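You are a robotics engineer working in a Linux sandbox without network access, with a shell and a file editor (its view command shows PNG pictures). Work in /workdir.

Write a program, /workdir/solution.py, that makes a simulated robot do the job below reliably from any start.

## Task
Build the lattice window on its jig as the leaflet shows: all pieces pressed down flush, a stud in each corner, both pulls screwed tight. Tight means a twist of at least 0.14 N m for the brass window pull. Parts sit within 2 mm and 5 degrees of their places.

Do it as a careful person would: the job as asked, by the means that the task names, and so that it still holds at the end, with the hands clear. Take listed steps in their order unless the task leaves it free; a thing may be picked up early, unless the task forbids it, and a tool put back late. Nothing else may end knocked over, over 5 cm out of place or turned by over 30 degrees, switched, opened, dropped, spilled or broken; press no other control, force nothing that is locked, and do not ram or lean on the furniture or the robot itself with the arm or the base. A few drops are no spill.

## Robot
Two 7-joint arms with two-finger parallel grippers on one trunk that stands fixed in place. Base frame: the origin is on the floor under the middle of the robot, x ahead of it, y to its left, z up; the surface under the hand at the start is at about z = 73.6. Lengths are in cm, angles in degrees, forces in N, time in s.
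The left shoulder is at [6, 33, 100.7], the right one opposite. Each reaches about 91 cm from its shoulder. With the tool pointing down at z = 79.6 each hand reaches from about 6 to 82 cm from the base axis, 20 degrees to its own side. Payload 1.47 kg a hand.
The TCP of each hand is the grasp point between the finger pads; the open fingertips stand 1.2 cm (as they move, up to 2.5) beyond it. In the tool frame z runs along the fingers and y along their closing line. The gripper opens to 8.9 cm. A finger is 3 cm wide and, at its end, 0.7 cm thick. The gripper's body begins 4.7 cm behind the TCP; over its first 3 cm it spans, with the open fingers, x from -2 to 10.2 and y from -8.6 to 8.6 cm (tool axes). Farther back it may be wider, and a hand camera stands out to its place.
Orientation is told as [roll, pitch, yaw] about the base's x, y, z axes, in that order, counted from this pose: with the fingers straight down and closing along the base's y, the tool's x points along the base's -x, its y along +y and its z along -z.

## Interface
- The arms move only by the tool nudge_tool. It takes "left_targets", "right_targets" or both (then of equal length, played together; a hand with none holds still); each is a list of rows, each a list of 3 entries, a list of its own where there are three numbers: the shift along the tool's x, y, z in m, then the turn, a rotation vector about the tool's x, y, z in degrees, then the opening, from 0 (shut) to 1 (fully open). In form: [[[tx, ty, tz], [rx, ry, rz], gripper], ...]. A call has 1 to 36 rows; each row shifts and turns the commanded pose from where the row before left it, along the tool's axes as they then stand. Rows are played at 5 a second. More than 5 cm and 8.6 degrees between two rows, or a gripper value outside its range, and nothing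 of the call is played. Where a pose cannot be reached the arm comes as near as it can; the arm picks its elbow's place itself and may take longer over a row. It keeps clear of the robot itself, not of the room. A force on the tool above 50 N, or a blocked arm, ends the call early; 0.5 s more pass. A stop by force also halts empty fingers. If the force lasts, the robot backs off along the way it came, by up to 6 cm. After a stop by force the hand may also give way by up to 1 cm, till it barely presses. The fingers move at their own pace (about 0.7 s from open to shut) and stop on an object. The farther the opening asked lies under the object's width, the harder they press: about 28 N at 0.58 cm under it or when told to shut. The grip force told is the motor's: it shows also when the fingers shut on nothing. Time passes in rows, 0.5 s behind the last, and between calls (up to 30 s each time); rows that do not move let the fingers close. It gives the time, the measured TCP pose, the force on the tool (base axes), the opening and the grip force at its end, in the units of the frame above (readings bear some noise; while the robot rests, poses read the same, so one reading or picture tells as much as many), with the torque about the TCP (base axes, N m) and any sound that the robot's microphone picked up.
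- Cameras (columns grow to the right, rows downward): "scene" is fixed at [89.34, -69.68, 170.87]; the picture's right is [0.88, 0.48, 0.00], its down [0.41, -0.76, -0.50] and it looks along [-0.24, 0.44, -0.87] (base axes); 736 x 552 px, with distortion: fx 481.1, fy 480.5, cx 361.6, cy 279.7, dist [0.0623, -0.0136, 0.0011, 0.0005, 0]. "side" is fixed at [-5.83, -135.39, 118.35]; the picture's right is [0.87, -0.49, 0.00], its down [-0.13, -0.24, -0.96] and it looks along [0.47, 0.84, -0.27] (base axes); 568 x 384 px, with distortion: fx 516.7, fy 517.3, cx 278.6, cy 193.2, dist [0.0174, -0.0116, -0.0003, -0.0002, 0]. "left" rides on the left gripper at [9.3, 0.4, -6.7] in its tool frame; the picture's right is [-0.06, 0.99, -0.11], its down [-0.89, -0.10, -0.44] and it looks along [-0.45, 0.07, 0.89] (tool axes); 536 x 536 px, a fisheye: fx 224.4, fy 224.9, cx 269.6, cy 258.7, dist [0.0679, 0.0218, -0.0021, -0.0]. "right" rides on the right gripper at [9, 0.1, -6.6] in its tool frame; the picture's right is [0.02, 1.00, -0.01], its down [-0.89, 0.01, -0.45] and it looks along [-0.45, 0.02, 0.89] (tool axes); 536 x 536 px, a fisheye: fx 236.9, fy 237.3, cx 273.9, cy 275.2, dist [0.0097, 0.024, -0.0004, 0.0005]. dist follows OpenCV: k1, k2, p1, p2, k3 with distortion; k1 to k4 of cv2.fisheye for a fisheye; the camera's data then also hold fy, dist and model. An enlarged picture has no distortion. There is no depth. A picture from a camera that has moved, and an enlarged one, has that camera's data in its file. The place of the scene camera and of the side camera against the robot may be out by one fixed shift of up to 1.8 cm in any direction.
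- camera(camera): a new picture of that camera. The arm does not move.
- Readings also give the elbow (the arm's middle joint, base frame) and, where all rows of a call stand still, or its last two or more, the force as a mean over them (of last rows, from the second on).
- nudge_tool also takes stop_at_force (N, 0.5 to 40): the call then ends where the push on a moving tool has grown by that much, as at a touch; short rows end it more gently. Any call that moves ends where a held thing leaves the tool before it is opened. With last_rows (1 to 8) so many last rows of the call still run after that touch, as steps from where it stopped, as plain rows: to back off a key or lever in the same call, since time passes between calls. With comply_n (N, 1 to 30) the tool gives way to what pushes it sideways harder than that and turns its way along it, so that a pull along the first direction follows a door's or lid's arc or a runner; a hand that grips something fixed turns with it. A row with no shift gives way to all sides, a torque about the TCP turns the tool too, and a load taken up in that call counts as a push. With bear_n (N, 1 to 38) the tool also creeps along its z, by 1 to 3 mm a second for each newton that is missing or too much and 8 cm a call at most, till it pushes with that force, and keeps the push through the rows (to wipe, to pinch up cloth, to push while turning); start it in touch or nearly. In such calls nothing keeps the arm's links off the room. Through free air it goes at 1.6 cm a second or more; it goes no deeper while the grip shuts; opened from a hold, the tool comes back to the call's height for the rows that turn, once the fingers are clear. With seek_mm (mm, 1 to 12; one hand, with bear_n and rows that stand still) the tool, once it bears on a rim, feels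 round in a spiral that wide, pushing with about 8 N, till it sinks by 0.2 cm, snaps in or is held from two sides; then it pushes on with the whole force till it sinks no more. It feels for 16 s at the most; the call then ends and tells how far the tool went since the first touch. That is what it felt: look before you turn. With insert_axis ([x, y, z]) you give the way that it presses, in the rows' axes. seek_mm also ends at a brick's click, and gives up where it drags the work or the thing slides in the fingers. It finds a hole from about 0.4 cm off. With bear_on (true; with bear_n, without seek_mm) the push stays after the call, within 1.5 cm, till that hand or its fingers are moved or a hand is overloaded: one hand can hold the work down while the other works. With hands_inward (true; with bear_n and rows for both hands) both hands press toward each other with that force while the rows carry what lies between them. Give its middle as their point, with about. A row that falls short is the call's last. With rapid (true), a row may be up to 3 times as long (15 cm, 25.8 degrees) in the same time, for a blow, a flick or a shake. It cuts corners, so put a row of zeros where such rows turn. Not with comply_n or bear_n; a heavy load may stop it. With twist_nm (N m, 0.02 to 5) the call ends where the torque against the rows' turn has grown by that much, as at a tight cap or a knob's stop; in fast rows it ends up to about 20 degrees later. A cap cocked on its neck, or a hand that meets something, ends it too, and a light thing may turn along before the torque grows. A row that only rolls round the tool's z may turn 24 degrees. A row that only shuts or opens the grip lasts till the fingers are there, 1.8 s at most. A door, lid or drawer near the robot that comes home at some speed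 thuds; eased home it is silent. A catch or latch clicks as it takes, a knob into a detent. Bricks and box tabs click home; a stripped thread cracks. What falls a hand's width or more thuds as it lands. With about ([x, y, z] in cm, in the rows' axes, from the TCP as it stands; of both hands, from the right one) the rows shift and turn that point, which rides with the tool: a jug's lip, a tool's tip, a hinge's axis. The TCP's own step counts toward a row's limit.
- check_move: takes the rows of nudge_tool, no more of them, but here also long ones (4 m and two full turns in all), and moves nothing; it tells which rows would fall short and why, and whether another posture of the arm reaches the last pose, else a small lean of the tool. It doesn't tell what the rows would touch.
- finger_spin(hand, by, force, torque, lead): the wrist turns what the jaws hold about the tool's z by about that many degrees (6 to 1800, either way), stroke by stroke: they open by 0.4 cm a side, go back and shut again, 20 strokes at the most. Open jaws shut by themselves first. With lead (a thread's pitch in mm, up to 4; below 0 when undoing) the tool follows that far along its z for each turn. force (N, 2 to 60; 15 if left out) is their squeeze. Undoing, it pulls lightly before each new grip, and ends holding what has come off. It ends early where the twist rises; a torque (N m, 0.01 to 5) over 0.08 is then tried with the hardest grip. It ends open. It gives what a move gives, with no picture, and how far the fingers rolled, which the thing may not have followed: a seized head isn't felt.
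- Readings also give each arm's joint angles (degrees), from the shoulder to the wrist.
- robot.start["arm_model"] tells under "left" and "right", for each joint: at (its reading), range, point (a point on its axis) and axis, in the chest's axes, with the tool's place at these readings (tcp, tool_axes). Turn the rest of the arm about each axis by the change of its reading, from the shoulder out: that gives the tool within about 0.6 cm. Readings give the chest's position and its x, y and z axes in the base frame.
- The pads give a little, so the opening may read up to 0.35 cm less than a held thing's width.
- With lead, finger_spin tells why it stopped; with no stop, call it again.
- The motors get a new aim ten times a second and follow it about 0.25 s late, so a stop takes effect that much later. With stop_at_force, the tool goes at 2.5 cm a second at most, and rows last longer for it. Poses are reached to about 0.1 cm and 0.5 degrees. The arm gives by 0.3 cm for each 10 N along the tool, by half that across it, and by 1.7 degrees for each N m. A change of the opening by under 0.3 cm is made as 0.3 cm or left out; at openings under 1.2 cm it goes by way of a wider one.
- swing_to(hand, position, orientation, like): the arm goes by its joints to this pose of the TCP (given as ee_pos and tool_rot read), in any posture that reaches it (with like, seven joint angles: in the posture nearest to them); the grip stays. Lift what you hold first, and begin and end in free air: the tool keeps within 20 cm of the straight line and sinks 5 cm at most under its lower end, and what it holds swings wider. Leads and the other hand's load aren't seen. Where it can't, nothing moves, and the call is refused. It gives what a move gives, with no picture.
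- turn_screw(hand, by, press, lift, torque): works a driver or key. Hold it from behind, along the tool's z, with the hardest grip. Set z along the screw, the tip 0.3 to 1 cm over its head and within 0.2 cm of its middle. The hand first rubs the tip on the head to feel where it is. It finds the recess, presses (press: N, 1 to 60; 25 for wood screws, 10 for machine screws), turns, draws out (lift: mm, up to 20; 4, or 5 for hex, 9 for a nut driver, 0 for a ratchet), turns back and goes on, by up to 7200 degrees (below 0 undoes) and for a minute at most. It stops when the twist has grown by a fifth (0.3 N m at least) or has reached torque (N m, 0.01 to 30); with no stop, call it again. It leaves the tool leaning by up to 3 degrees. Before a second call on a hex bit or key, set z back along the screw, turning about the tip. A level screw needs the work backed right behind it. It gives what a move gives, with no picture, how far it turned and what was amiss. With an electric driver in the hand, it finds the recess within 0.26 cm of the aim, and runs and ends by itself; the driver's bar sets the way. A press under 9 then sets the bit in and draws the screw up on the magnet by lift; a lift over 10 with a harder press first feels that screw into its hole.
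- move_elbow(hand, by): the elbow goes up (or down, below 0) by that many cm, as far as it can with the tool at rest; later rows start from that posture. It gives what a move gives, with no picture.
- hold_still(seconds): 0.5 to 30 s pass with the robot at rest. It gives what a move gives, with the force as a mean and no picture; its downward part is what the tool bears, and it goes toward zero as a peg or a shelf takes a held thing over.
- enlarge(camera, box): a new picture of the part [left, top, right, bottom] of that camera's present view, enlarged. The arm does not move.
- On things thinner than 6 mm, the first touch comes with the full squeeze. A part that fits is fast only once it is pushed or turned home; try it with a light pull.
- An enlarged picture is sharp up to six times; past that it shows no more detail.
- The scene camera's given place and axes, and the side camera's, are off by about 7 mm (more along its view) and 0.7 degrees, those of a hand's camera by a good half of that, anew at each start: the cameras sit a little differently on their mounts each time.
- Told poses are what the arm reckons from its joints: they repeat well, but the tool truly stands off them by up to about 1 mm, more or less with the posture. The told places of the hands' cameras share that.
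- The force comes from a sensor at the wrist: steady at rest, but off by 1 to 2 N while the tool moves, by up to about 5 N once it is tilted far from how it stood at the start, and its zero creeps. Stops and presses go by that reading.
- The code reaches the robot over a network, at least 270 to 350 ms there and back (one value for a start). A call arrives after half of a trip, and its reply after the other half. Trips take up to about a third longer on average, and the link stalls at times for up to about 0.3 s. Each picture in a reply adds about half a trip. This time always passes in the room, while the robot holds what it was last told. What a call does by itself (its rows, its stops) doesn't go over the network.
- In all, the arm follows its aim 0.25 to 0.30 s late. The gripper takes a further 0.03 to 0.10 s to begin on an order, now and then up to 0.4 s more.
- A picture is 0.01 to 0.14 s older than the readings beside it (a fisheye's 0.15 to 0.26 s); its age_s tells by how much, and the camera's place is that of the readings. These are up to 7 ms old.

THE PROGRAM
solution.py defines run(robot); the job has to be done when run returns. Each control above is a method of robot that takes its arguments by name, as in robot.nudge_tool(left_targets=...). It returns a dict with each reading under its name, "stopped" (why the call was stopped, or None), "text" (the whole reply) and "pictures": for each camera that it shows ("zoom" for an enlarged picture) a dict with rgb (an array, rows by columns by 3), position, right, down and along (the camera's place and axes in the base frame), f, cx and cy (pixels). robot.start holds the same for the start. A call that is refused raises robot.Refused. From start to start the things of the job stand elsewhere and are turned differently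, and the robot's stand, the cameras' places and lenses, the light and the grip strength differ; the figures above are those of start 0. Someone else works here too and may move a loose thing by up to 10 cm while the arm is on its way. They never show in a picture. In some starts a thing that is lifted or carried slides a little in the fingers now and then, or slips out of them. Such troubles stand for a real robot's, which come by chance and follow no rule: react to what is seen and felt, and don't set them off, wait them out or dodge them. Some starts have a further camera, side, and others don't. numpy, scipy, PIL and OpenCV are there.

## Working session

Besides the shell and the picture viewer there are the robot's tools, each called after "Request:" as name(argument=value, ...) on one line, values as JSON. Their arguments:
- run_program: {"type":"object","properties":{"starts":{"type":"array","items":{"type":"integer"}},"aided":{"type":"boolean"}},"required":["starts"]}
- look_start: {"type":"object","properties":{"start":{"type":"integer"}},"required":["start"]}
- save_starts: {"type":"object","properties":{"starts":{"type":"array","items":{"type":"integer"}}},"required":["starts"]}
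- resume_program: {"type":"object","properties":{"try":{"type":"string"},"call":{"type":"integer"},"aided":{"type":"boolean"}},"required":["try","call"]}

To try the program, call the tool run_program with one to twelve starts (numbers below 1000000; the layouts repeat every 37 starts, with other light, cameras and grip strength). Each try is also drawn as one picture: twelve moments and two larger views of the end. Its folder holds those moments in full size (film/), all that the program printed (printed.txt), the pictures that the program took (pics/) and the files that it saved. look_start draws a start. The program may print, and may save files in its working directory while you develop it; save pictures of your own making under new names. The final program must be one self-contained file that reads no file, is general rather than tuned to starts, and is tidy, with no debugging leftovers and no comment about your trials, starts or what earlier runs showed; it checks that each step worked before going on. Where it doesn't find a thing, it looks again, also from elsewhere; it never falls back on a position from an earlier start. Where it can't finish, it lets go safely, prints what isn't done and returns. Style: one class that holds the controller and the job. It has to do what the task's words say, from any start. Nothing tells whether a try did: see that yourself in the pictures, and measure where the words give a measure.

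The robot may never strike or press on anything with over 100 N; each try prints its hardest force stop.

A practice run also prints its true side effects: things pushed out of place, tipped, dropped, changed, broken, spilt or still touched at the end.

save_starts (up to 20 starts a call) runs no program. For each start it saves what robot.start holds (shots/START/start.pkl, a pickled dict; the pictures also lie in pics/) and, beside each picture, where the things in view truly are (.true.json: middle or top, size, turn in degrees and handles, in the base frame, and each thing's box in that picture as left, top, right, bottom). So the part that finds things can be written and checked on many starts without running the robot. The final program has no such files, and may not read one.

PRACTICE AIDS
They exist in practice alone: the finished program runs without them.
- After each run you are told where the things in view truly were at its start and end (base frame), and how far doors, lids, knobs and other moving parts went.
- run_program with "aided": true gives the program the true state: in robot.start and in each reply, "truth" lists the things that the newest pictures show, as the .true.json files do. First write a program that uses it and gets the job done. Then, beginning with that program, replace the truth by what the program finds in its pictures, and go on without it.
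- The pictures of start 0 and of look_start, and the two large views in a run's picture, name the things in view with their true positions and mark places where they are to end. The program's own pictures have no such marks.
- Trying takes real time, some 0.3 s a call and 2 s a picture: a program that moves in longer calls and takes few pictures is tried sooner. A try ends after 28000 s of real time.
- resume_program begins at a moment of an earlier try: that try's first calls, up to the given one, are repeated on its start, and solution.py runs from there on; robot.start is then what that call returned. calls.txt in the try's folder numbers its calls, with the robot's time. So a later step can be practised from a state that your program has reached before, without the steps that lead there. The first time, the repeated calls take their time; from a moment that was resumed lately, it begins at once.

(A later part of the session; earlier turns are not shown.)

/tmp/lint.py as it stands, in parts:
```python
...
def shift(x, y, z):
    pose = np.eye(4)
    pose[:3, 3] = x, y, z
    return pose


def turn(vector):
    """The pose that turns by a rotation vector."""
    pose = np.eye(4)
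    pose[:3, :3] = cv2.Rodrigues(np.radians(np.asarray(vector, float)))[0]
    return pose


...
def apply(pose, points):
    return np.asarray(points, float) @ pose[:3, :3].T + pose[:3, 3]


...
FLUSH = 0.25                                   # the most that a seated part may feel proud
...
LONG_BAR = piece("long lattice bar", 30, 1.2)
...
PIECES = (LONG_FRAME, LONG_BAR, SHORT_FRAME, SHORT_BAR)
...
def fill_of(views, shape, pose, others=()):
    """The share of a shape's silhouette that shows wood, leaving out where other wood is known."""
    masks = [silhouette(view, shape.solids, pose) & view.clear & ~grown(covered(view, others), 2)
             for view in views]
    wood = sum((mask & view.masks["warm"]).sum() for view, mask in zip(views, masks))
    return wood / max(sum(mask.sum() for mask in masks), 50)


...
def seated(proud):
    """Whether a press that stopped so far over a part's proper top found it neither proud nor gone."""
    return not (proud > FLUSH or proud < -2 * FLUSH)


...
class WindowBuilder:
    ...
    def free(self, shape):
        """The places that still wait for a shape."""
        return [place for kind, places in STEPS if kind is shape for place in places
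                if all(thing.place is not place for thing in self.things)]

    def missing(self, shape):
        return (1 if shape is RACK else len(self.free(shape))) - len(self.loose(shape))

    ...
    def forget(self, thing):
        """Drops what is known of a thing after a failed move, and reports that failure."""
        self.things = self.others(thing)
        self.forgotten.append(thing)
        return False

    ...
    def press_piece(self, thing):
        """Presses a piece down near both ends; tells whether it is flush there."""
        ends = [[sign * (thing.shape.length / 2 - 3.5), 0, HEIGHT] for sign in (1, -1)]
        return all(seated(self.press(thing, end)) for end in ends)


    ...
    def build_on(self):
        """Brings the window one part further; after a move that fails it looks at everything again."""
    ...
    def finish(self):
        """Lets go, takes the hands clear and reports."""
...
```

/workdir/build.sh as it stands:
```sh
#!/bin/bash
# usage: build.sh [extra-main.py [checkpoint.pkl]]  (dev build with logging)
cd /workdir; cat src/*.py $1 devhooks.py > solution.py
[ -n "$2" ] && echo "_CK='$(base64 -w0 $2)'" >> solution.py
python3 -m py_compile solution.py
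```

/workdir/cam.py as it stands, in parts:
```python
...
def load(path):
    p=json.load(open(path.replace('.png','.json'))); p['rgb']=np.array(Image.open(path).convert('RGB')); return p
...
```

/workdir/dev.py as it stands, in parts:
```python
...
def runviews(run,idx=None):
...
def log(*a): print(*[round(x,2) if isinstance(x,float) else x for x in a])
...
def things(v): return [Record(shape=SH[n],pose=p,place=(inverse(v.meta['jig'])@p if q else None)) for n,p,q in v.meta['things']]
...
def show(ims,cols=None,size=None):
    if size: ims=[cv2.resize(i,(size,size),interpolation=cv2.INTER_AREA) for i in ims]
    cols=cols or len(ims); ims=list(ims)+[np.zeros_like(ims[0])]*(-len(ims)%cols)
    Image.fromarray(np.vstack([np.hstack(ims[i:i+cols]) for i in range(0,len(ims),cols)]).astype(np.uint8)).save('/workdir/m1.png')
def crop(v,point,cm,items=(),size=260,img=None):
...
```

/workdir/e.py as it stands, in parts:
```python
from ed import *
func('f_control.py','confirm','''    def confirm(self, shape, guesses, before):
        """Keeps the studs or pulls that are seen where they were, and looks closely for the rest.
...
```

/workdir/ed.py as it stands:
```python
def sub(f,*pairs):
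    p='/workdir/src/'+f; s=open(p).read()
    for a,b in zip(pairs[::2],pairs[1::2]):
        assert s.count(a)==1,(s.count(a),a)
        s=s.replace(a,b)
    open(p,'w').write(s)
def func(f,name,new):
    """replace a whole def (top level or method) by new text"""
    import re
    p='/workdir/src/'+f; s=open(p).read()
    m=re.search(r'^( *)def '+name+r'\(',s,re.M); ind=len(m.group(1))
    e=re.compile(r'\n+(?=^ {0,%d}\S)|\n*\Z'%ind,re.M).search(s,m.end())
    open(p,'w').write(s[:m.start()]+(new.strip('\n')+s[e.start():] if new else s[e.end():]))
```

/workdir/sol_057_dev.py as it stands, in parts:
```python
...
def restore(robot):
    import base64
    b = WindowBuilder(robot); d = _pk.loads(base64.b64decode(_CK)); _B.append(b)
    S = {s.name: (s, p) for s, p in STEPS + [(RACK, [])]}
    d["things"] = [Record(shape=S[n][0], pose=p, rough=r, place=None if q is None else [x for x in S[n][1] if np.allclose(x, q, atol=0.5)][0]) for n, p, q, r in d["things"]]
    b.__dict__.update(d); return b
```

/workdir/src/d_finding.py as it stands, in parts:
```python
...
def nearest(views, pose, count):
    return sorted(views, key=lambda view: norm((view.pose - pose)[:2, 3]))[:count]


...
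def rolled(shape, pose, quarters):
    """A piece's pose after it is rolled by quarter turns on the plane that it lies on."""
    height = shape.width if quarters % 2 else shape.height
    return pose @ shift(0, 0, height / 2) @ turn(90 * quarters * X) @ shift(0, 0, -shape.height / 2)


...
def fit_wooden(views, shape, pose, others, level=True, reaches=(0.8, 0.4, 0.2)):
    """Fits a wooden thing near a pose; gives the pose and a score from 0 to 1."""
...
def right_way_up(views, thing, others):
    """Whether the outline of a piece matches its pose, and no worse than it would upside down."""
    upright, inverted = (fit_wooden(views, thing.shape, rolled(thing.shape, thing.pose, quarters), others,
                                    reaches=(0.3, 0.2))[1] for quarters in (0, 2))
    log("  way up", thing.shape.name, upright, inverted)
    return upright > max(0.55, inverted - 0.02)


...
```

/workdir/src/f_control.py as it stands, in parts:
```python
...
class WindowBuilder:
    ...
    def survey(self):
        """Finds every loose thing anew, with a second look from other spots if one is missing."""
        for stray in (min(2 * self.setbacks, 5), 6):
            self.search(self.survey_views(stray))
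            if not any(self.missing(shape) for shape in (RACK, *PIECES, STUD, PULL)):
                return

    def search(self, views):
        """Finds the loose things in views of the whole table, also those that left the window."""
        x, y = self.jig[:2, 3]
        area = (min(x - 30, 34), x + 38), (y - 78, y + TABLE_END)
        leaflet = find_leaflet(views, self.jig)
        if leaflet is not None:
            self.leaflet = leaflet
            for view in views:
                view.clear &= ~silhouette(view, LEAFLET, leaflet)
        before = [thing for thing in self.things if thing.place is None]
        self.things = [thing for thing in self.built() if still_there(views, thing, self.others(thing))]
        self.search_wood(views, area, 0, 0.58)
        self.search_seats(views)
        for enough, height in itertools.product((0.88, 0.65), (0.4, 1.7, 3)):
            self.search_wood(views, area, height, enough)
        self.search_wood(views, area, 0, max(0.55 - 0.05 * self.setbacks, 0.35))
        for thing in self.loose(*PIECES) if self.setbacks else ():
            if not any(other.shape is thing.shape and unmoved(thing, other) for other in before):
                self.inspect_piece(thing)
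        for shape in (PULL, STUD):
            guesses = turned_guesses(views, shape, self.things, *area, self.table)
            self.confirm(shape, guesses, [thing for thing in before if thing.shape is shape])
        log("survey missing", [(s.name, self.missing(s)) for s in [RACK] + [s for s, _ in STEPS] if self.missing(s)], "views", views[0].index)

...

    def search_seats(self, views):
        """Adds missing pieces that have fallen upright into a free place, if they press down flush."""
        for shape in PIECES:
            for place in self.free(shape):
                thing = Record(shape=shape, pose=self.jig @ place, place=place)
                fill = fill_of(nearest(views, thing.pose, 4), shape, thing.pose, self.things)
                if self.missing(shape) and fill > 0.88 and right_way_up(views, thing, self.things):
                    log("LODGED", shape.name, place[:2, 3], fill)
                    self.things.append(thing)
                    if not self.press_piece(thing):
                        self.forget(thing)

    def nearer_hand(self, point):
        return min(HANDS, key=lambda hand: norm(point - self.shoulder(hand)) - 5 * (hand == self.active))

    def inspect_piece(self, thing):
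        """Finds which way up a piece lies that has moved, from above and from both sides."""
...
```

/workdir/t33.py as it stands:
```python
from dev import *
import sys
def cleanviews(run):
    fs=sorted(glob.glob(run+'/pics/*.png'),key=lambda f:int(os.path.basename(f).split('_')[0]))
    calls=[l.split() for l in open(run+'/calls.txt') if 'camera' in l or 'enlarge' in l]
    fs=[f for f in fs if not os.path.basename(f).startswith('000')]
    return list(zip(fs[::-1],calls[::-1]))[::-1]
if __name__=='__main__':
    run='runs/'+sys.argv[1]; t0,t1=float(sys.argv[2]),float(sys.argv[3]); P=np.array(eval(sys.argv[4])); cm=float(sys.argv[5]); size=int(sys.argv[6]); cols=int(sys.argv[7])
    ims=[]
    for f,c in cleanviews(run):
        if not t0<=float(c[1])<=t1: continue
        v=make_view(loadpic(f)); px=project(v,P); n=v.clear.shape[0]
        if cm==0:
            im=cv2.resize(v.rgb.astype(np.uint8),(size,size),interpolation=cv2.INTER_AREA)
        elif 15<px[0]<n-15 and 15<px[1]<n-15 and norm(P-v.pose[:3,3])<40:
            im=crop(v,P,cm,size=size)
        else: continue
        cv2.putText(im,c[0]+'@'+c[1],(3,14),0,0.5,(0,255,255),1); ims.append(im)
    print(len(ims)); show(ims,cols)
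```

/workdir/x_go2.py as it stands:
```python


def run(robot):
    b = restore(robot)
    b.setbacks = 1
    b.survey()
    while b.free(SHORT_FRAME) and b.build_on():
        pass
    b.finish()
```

```bash
cd /workdir; grep -E "plan |DRAG|SETBACK|handed|lowered|closed|inspect piece (long|short f)|press|way up|LODGED|THERE|missing \[\(|SOUND|STOP|SLID" runs/072_start183/printed.txt | head -75 | cut -c1-165
```

```text
[636] inspect piece long lattice bar [ 80.22 -51.7   74.9 ] [0.93 0.39 0.68 0.34 0.93 0.62 0.38 0.26 0.68 0.31 0.34 0.48] -> 0 [0. 0. 1.] view 10
[646] inspect piece long lattice bar [68.77 -2.51 76.5 ] [0.14 0.04 0.04 0.38 0.92 0.65 0.52 0.52 0.49 0.43 0.76 0.76] -> 3 [ 0.03 -0.91  0.42] view 13
[663] inspect piece short frame piece [70.14 43.35 74.81] [0.81 0.27 0.51 0.27 0.82 0.42 0.51 0.46 0.5  0.5  0.57 0.51] -> 0 [-0.  0.  1.] view 16
[676] inspect piece short frame piece [ 61.49 -63.43  76.62] [0.97 0.39 0.64 0.39 0.37 0.34 0.35 0.39 0.22 0.43 0.26 0.24] -> 0 [-0.  0.  1.] view 19
[831]   closed  1.57 [ 0.03 -0.07 -0.04]
[842]   lowered [-0.04  0.01  0.01] of 1.49 [-0.1, 0.4, -0.6]
[855] plan long lattice bar 5.87 [0. 0. 0.] 0
[869]   closed  1.84 [ 0.05 -0.02  0.12]
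[878]   STOP the pose is out of reach [70.22  1.   15.15] [-26.36   1.92   6.01]
[878]   handed left None [8.88, [0.0, 0.9, -0.2], 1.79, [-0.5, -0.1, -1.0]]
[893] SETBACK 1
[948] inspect piece long lattice bar [69.8  -2.3  76.48] [0.15 0.23 0.14 0.97 0.97 0.56 0.41 0.43 0.56 0.46 0.67 0.68] -> 3 [-0. -1.  0.] view 73
[961] inspect piece short frame piece [ 61.44 -63.47  76.35] [0.98 0.4  0.62 0.39 0.45 0.25 0.29 0.31 0.44 0.32 0.34 0.24] -> 0 [-0.  0.  1.] view 76
[961] plan long lattice bar 1.47 [0. 0. 0.] 0
[982]   closed  1.79 [-0.08 -0.07  0.03]
[999]   handed right None [1.2, [2.2, -1.2, 1.2], 1.79, [-1.6, 1.6, 1.9]]
[1021]   lowered left 0.59 [0.04 0.02] [-0.6, 0.5, 0.1] None
[1042] plan long lattice bar 1.7 [4.6  0.   0.07] 7
[1058]   closed  1.2 [ 0.   -0.02 -0.04]
[1070]   STOP stopped in row 1 (right hand): the held thing left the tool; the commanded pose is now the [74.05 -5.21  6.32] [ 0.02  0.05 -0.3 ]
[1070] SETBACK 1
[1105]   way up long lattice bar 0.58 0.48
[1105] LODGED long lattice bar [4.6 0. ] 0.94
[1116]   press left [ 4.6 11.5  1.8] pitch 10.0 proud -0.42 [0.0, 0.3, 0.0] None
[1130]   press right [  4.6 -11.5   1.8] pitch 10.0 proud -0.37 [0.7, 0.8, 0.7] None
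[1131] plan short frame piece 0.31 [ 0.  13.8  0. ] 0
[1153]   closed  2.4 [ 0.02  0.01 -0.05]
[1187]   lowered left 0.74 [-0.46  1.17] [1.0, -0.3, 0.5] None
[1246]   lowered left 0.34 [-0.07  1.36] [1.3, 0.2, -1.2] None
[1254]   press left [ 7.5 13.8  1.8] pitch 20.0 proud 0.41 [-0.1, -1.0, 1.2] None
[1256] SETBACK 1
[1318] inspect piece short frame piece [69.68 12.11 76.5 ] [0.26 0.2  0.31 0.15 0.88 0.52 0.55 0.52 0.54 0.53 0.59 0.53] -> 0 [-0.    0.44  0.9 ] view 111
[1318] survey missing [('short frame piece', 1)] views 101
[1368] inspect piece short frame piece [ 61.4  -63.74  74.79] [0.98 0.36 0.61 0.4  0.98 0.5  0.55 0.68 0.61 0.32 0.55 0.52] -> 0 [-0.  0.  1.] view 124
[1386] plan short frame piece 6.0 [ 0.  13.8  0. ] 0
[1412]   closed  2.4 [-0.02  0.02 -0.02]
[1462]   lowered left 0.38 [-0.16 -0.07] [0.6, 0.6, 0.1] None
[1470]   press left [ 7.5 13.8  1.8] pitch 20.0 proud 0.45 [1.5, 0.8, 0.8] None
[1472] SETBACK 2
[1504]   way up short frame piece 0.64 0.53
[1504] LODGED short frame piece [ 0.  13.8] 0.97
[1517]   press left [ 7.5 13.8  1.8] pitch 20.0 proud 0.44 [0.6, 0.9, 0.3] None
[1538] inspect piece short frame piece [69.59 11.51 76.56] [0.2  0.06 0.21 0.07 0.88 0.59 0.69 0.5  0.54 0.75 0.77 0.58] -> 0 [-0.   -0.39  0.92] view 143
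[1538] survey missing [('short frame piece', 1)] views 133
[1574]   way up short frame piece 0.52 0.41
[1586] inspect piece short frame piece [ 61.58 -63.6   74.8 ] [0.97 0.38 0.61 0.39 0.97 0.5  0.54 0.67 0.62 0.34 0.54 0.53] -> 0 [-0. -0.  1.] view 156
[1604] plan short frame piece 9.42 [ 0.  13.8  0. ] 0
[1625]   closed  2.4 [ 0.02 -0.12  0.17]
[1664]   lowered left 0.25 [-0.   -0.07] [0.6, 1.4, -1.4] None
[1672]   press left [ 7.5 13.8  1.8] pitch 20.0 proud 0.61 [0.4, 0.4, 0.4] None
[1673] SETBACK 3
[1712]   way up short frame piece 0.55 0.38
[1730] inspect piece short frame piece [69.61 11.51 76.3 ] [0.19 0.05 0.22 0.15 0.88 0.57 0.79 0.58 0.58 0.51 0.62 0.58] -> 0 [0.   0.34 0.94] view 175
[1730] plan short frame piece 7.28 [ 0.  13.8  0. ] 0
[1743]   closed  2.4 [ 0.01 -0.02  0.03]
[1767]   lowered left -0.23 [-0.07  0.01] [0.8, 0.5, -0.1] None
[1781]   press left [-7.5 13.8  1.8] pitch 0.0 proud 0.07 [0.2, 0.5, -0.3] None
[1785] plan short frame piece 0.28 [  0.  -13.8   0. ] 0
[1806]   closed  2.4 [-0.05 -0.01  0.04]
[1808]   STOP stopped in row 6 (right hand): the held thing left the tool; the commanded pose is now the [ 63.26 -62.27   7.1 ] [ 0.02 -0.01  1.13]
[1808] SETBACK 1
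[1858] inspect piece short frame piece [ 61.7  -63.62  74.75] [0.98 0.43 0.61 0.4  0.98 0.5  0.55 0.67 0.61 0.45 0.55 0.52] -> 0 [-0. -0.  1.] view 194
[1858] plan short frame piece 0.28 [  0.  -13.8   0. ] 0
[1873]   closed  2.4 [ 0.01 -0.06 -0.01]
[1910]   lowered left 2.41 [ 0.96 -0.44] [0.7, 1.0, 3.6] None
[1932]   lowered left 1.51 [-1.11 -0.44] [0.8, -0.6, 1.2] None
[1934]   SLID [0. 0. 0.] [0. 0. 0.] 0.96
[1984]   lowered left 1.89 [-0.73 -1.28] [0.4, 0.3, 0.0] None
[1987] SETBACK 2
[2019]   THERE? long lattice bar 8683 0.61
[2036] inspect piece short frame piece [ 69.25 -17.73  77.75] [0.09 0.02 0.13 0.03 0.9  0.47 0.52 0.31 0.61 0.49 0.37 0.31] -> 0 [0.1  0.03 0.99] view 212
[2036] plan short frame piece 0.97 [  0.  -13.8   0. ] 0
[2050]   closed  2.4 [0.07 0.05 0.04]
[2099]   lowered left 1.91 [ 0.87 -0.65] [0.2, 1.0, 1.5] None
[2148]   lowered left 1.93 [-0.54 -1.13] [0.5, 0.4, 1.6] None
```

```bash
cd /workdir && PYTHONPATH=/workdir python3 - <<'EOF'
from ed import *
func('d_finding.py','right_way_up','''def right_way_up(views, thing, others):
    """Whether the outline of a piece fits best upright, of all the ways that it might be rolled."""
    fits = [fit_wooden(views, thing.shape, rolled(thing.shape, thing.pose, quarters), others, level=False)
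            for quarters in np.arange(0, 4, 0.5)]
    log("  way up", thing.shape.name, np.array([fit[1] for fit in fits]), np.array([fit[0][2, 2] for fit in fits]))
    pose, _ = max(fits, key=lambda fit: fit[1] + 0.03 * (fit[0][2, 2] > 0.985))
    return pose[2, 2] > 0.985
''')
EOF
cat > t37.py <<'EOF'
from t33 import *
import dev,collections,re,time
res=collections.defaultdict(list)
keep_log=dev.log; dev.log=lambda *a:None
for run in sorted(glob.glob('runs/06[45]_*')+glob.glob('runs/05[57]_*')):
    V=pickle.load(open(run+'/views.pkl','rb')); n=0
    for l in open(run+'/printed.txt'):
        g=re.search(r'survey missing .* views (\d+)',l)
        if not g: continue
        i=int(g[1]); k=sum(q for _,_,q in V[i]['things'])
        if not 0<k<=12 or n>1: continue
        n+=1
        vs=runviews(run,range(i,i+10)); T=[t for t in things(vs[-1]) if t.place is not None]
        last=[s for s in PIECES if any(t.shape is s for t in T)][-1]
        for t in T:
            if t.shape is last: res[t.shape.name].append(bool(right_way_up(vs,t,[o for o in T if o is not t])))
print({k:(sum(r),len(r)) for k,r in res.items()})
dev.log=keep_log
for run,clock,x in (('070_start183',575,0),('072_start183',575,0),('072_start183',1071,4.6)):
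    V=pickle.load(open('runs/'+run+'/views.pkl','rb')); i=[k for k,d in enumerate(V) if d['clock']>clock][0]
    vs=runviews('runs/'+run,range(i,i+10)); T=[t for t in things(vs[-1]) if t.place is not None]
    t0=time.time(); print(right_way_up(vs,Record(shape=LONG_BAR,pose=vs[-1].meta['jig']@shift(x,0,0)@turn(90*Z)),T),round(time.time()-t0,1))
show([crop(v,apply(vs[-1].meta['jig'],[4.6,0,1]),17,size=380) for v in nearest(vs,vs[-1].meta['jig'],4)])
EOF
python3 t37.py; cat runs/05[357]_*/printed.txt runs/06[45]_*/printed.txt | awk '/ press /&&/ 1.8 *\]/{for(i=1;i<NF;i++) if($i=="proud") print $(i+1)}' | sort -n | head -8 | xargs;  cat runs/05[357]_*/printed.txt runs/06[45]_*/printed.txt | awk '/ press /&&!/ 1.8 *\]/{for(i=1;i<NF;i++) if($i=="proud") print $(i+1)}' | sort -n | head -8 | xargs
```

```text
{'long lattice bar': (19, 19), 'short frame piece': (1, 9), 'short lattice bar': (24, 28), 'long frame piece': (6, 6)}
  way up long lattice bar [0.61 0.53 0.44 0.47 0.79 0.86 0.92 1.  ] [ 1.    0.68  0.27 -0.61 -0.99 -0.63 -0.29  0.47]
False 0.5
  way up long lattice bar [0.55 0.29 0.28 0.4  0.79 0.84 0.92 1.  ] [ 0.97  0.77 -0.12 -0.76 -0.99 -0.67 -0.16  0.43]
False 0.5
  way up long lattice bar [0.58 0.54 0.48 0.59 0.82 0.88 0.99 0.99] [ 1.    0.54 -0.39 -0.58 -0.65 -0.55  0.58  0.58]
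False 0.5
-0.29 -0.14 -0.12 -0.12 -0.12 -0.11 -0.11 -0.11
-0.23 -0.2 -0.19 -0.16 -0.15 -0.15 -0.15 -0.14
```

View /workdir/m1.png

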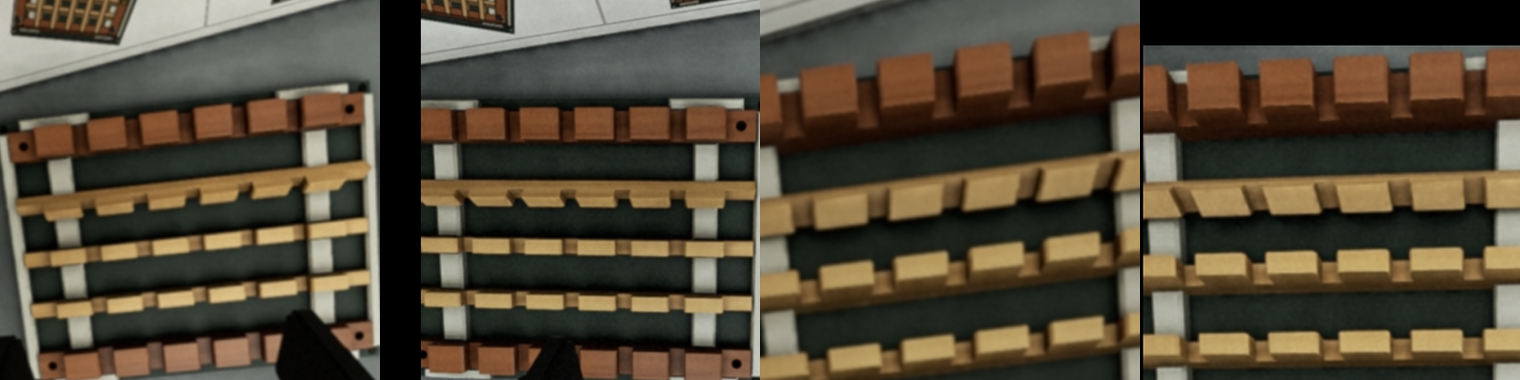

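```bash
cd /workdir && PYTHONPATH=/workdir python3 - <<'EOF'
from ed import *
func('f_control.py','search_seats','''    def search_seats(self, views):
        """Adds missing pieces that have fallen into a free place, if they press down flush there.

        A long piece can feel flush though it lies rolled, so it has to look upright as well.
        """
        for shape in PIECES:
            for place in self.free(shape):
                thing = Record(shape=shape, pose=self.jig @ place, place=place)
                fill = fill_of(nearest(views, thing.pose, 4), shape, thing.pose, self.things)
                if (self.missing(shape) and fill > 0.88
                        and (shape.length < 25 or right_way_up(views, thing, self.things))):
                    log("LODGED", shape.name, place[:2, 3], fill)
                    self.things.append(thing)
                    if not self.press_piece(thing):
                        self.forget(thing)
''')
sub('e_room.py','proud < -2 * FLUSH','proud < -1.4 * FLUSH')
EOF
cat > x_go2.py <<'EOF'


def run(robot):
    b = restore(robot)
    b.survey()
    while b.free(LONG_BAR) and b.reading["clock"] < 1300 and b.build_on():
        pass
    b.finish()
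EOF
./build.sh x_go2.py ck183.pkl; python3 final.py /tmp/lint.py; grep -B2 -A20 "def search_seats" /tmp/lint.py; grep -B3 -A10 "^def right_way_up" /tmp/lint.py
```

```text
2106 lines; long: []
unused globals []
unknown self attrs set()
        self.things += [thing for thing in found if not self.inside_jig(thing.shape, thing.pose)]

    def search_seats(self, views):
        """Adds missing pieces that have fallen into a free place, if they press down flush there.

        A long piece can feel flush though it lies rolled, so it has to look upright as well.
        """
        for shape in PIECES:
            for place in self.free(shape):
                thing = Record(shape=shape, pose=self.jig @ place, place=place)
                fill = fill_of(nearest(views, thing.pose, 4), shape, thing.pose, self.things)
                if (self.missing(shape) and fill > 0.88
                        and (shape.length < 25 or right_way_up(views, thing, self.things))):
                    self.things.append(thing)
                    if not self.press_piece(thing):
                        self.forget(thing)

    def nearer_hand(self, point):
        return min(HANDS, key=lambda hand: norm(point - self.shoulder(hand)) - 5 * (hand == self.active))

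    def inspect_piece(self, thing):
        """Finds which way up a piece lies that has moved, from above and from both sides."""
        shape, middle, along = thing.shape, apply(thing.pose, HEIGHT / 2 * Z), thing.pose[:3, 0]
    return pose, share * fill_of(views, shape, pose)


def right_way_up(views, thing, others):
    """Whether the outline of a piece fits best upright, of all the ways that it might be rolled."""
    fits = [fit_wooden(views, thing.shape, rolled(thing.shape, thing.pose, quarters), others, level=False)
            for quarters in np.arange(0, 4, 0.5)]
    pose, _ = max(fits, key=lambda fit: fit[1] + 0.03 * (fit[0][2, 2] > 0.985))
    return pose[2, 2] > 0.985


def wood_guesses(views, shapes, known, xs, ys, floor):
    """Places where rectangles of the shapes match unknown wood just above a floor, best first."""
    cell = 0.2
```

Request:
resume_program(try="069_start183", call=295)

```text
start 183: the program ran to its end; ended at 1041 s after 246 calls; force stops 0; side effects: none; picture: runs/073_start183/film.png
truly, at the start (base frame, cm): long frame piece middle [66.4, 18.7, 74.8], turned 3.0 degrees; long frame piece middle [65.8, 33.7, 74.8], turned -165.0 degrees; long lattice bar middle [80.2, -51.7, 74.8], turned 164.0 degrees; long lattice bar middle [62.9, -45.0, 74.8], turned -179.0 degrees; long lattice bar middle [62.2, -40.3, 74.8], turned 178.0 degrees; short frame piece middle [61.4, -63.5, 74.8], turned 35.0 degrees; short frame piece middle [70.2, 43.3, 74.8], turned 34.0 degrees; short lattice bar middle [68.9, -31.6, 74.8], turned 11.0 degrees; short lattice bar middle [76.9, 29.3, 74.8], turned -173.0 degrees; short lattice bar middle [64.9, -27.4, 74.8], turned -164.0 degrees; short lattice bar middle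 [65.1, 23.6, 74.8], turned 0.0 degrees; short lattice bar middle [67.0, -22.0, 74.8], turned -176.0 degrees; iron corner stud middle [54.8, -13.4, 75.4], turned -16.0 degrees; iron corner stud middle [54.2, 5.6, 75.4], turned 65.0 degrees; iron corner stud middle [52.5, -36.0, 75.4], turned 112.0 degrees; iron corner stud middle [56.8, -1.2, 75.2], turned -75.0 degrees
truly, at the end (base frame, cm): long frame piece middle [79.6, -2.4, 76.0], turned 91.0 degrees; long frame piece middle [60.0, -2.7, 76.0], turned 91.0 degrees; long lattice bar middle [74.4, -2.5, 76.0], turned 91.0 degrees; long lattice bar middle [69.8, -2.6, 76.0], turned -89.0 degrees; long lattice bar middle [65.2, -2.6, 76.0], turned -89.0 degrees; short frame piece middle [61.4, -63.5, 74.8], turned 35.0 degrees; short frame piece middle [70.2, 43.3, 74.8], turned 34.0 degrees; short lattice bar middle [68.9, -31.6, 74.8], turned 11.0 degrees; short lattice bar middle [76.9, 29.3, 74.8], turned -173.0 degrees; short lattice bar middle [64.9, -27.4, 74.8], turned -164.0 degrees; short lattice bar middle [65.1, 23.6, 74.8], turned 0.0 degrees; short lattice bar middle [67.0, -22.0, 74.8], turned -176.0 degrees; iron corner stud middle [54.8, -13.4, 75.4], turned -16.0 degrees; iron corner stud middle [54.2, 5.6, 75.4], turned 65.0 degrees; iron corner stud middle [52.5, -36.0, 75.4], turned 112.0 degrees; iron corner stud middle [67.0, 18.7, 74.7], turned -60.0 degrees
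ece, 5 x short lattice bar, 4 x stud, 2 x pull.
                                                                                                                                                                                                                                                                                                                                                                                                                                                                                                                                                                                                                                                                                                                                                                                                                                                                                                                                                                                                                                                                                                                                                                                                                                                                                                                                                                                                                                                                                                                                                                                                                                                                                                                                                                                                                                                                                                                                                                                                                                                                                                                                                                                                                                                                                                                                                                                                                                                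                                                                                                  .
```

```bash
cd /workdir; grep -E "plan |DRAG|SETBACK|handed|lowered|closed|press|way up|LODGED|THERE|missing \[\(|SOUND|STOP|SLID" runs/073_start183/printed.txt | head -30 | cut -c1-165; python3 final.py solution.py && cp solution.py final_074.py && grep -cE "\blog\(|keep\(|pickle|open\(" solution.py; python3 -m py_compile solution.py && tail -12 solution.py
```

```text
[704]   closed  1.57 [-0.01  0.    0.01]
[715]   lowered [-0.05  0.04  0.1 ] of 1.45 [0.0, 0.3, -0.9]
[728] plan long lattice bar 0.82 [0. 0. 0.] 0
[743]   closed  1.2 [-0.02 -0.02 -0.06]
[747]   STOP stopped in row 5 (left hand): the held thing left the tool; the commanded pose is now the  [69.82  0.14  7.99] [-0.03 -0.01 -0.01]
[747] SETBACK 1
[780]   way up long lattice bar [0.94 0.93 0.57 0.62 0.76 0.74 0.58 0.5 ] [ 1.    0.98 -0.43 -0.52 -1.   -0.95  0.13  0.54]
[780] LODGED long lattice bar [0. 0.] 0.99
[828] plan long lattice bar 1.71 [4.6  0.   0.07] 7
[846]   closed  1.2 [-0.01 -0.02  0.05]
[850]   STOP stopped in row 8 (right hand): the held thing left the tool; the commanded pose is now the [ 74.43 -34.3    9.03] [-0.39 29.18 -1.  ]
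[850] SETBACK 1
[911] plan long lattice bar 4.15 [4.6  0.   0.07] 7
[926]   closed  1.79 [ 0.   -0.05 -0.01]
[946]   handed left None [1.79, [0.6, 0.4, 1.0], 1.2, [-0.5, 0.7, -0.4]]
[982]   lowered left 0.65 [-0.01  0.01] [-1.1, 0.3, -0.2] None
[989]   lowered left 0.66 [ 0.03 -0.01] [-1.0, 0.6, -0.4] None
[1002]   lowered left 0.39 [0.04 0.03] [-0.6, 0.2, 0.9] None
2106 lines; long: []
unused globals []
unknown self attrs set()
2
        left = [f"{len(self.free(shape))} x {shape.name}" for shape, _ in STEPS if self.free(shape)]
        print("Not built in: " + ", ".join(left) + "." if left else "The window is built.")


def run(robot):
    builder = WindowBuilder(robot)
    try:
        builder.build()
    except robot.Refused as refusal:
        print("A move was refused:", refusal)
    finally:
        builder.finish()
```

```bash
cd /workdir && grep -nE "\blog\(|keep\(|pickle|open\(" solution.py | cut -c1-140
```

```text
240:    tint = np.log(np.dstack([(red + 4) / (blue + 4), (red + 4) / (green + 4)]))
478:    images = [np.log(np.maximum(view.channels["white"] * ~view.masks["warm"], 90)) for view in views]
```

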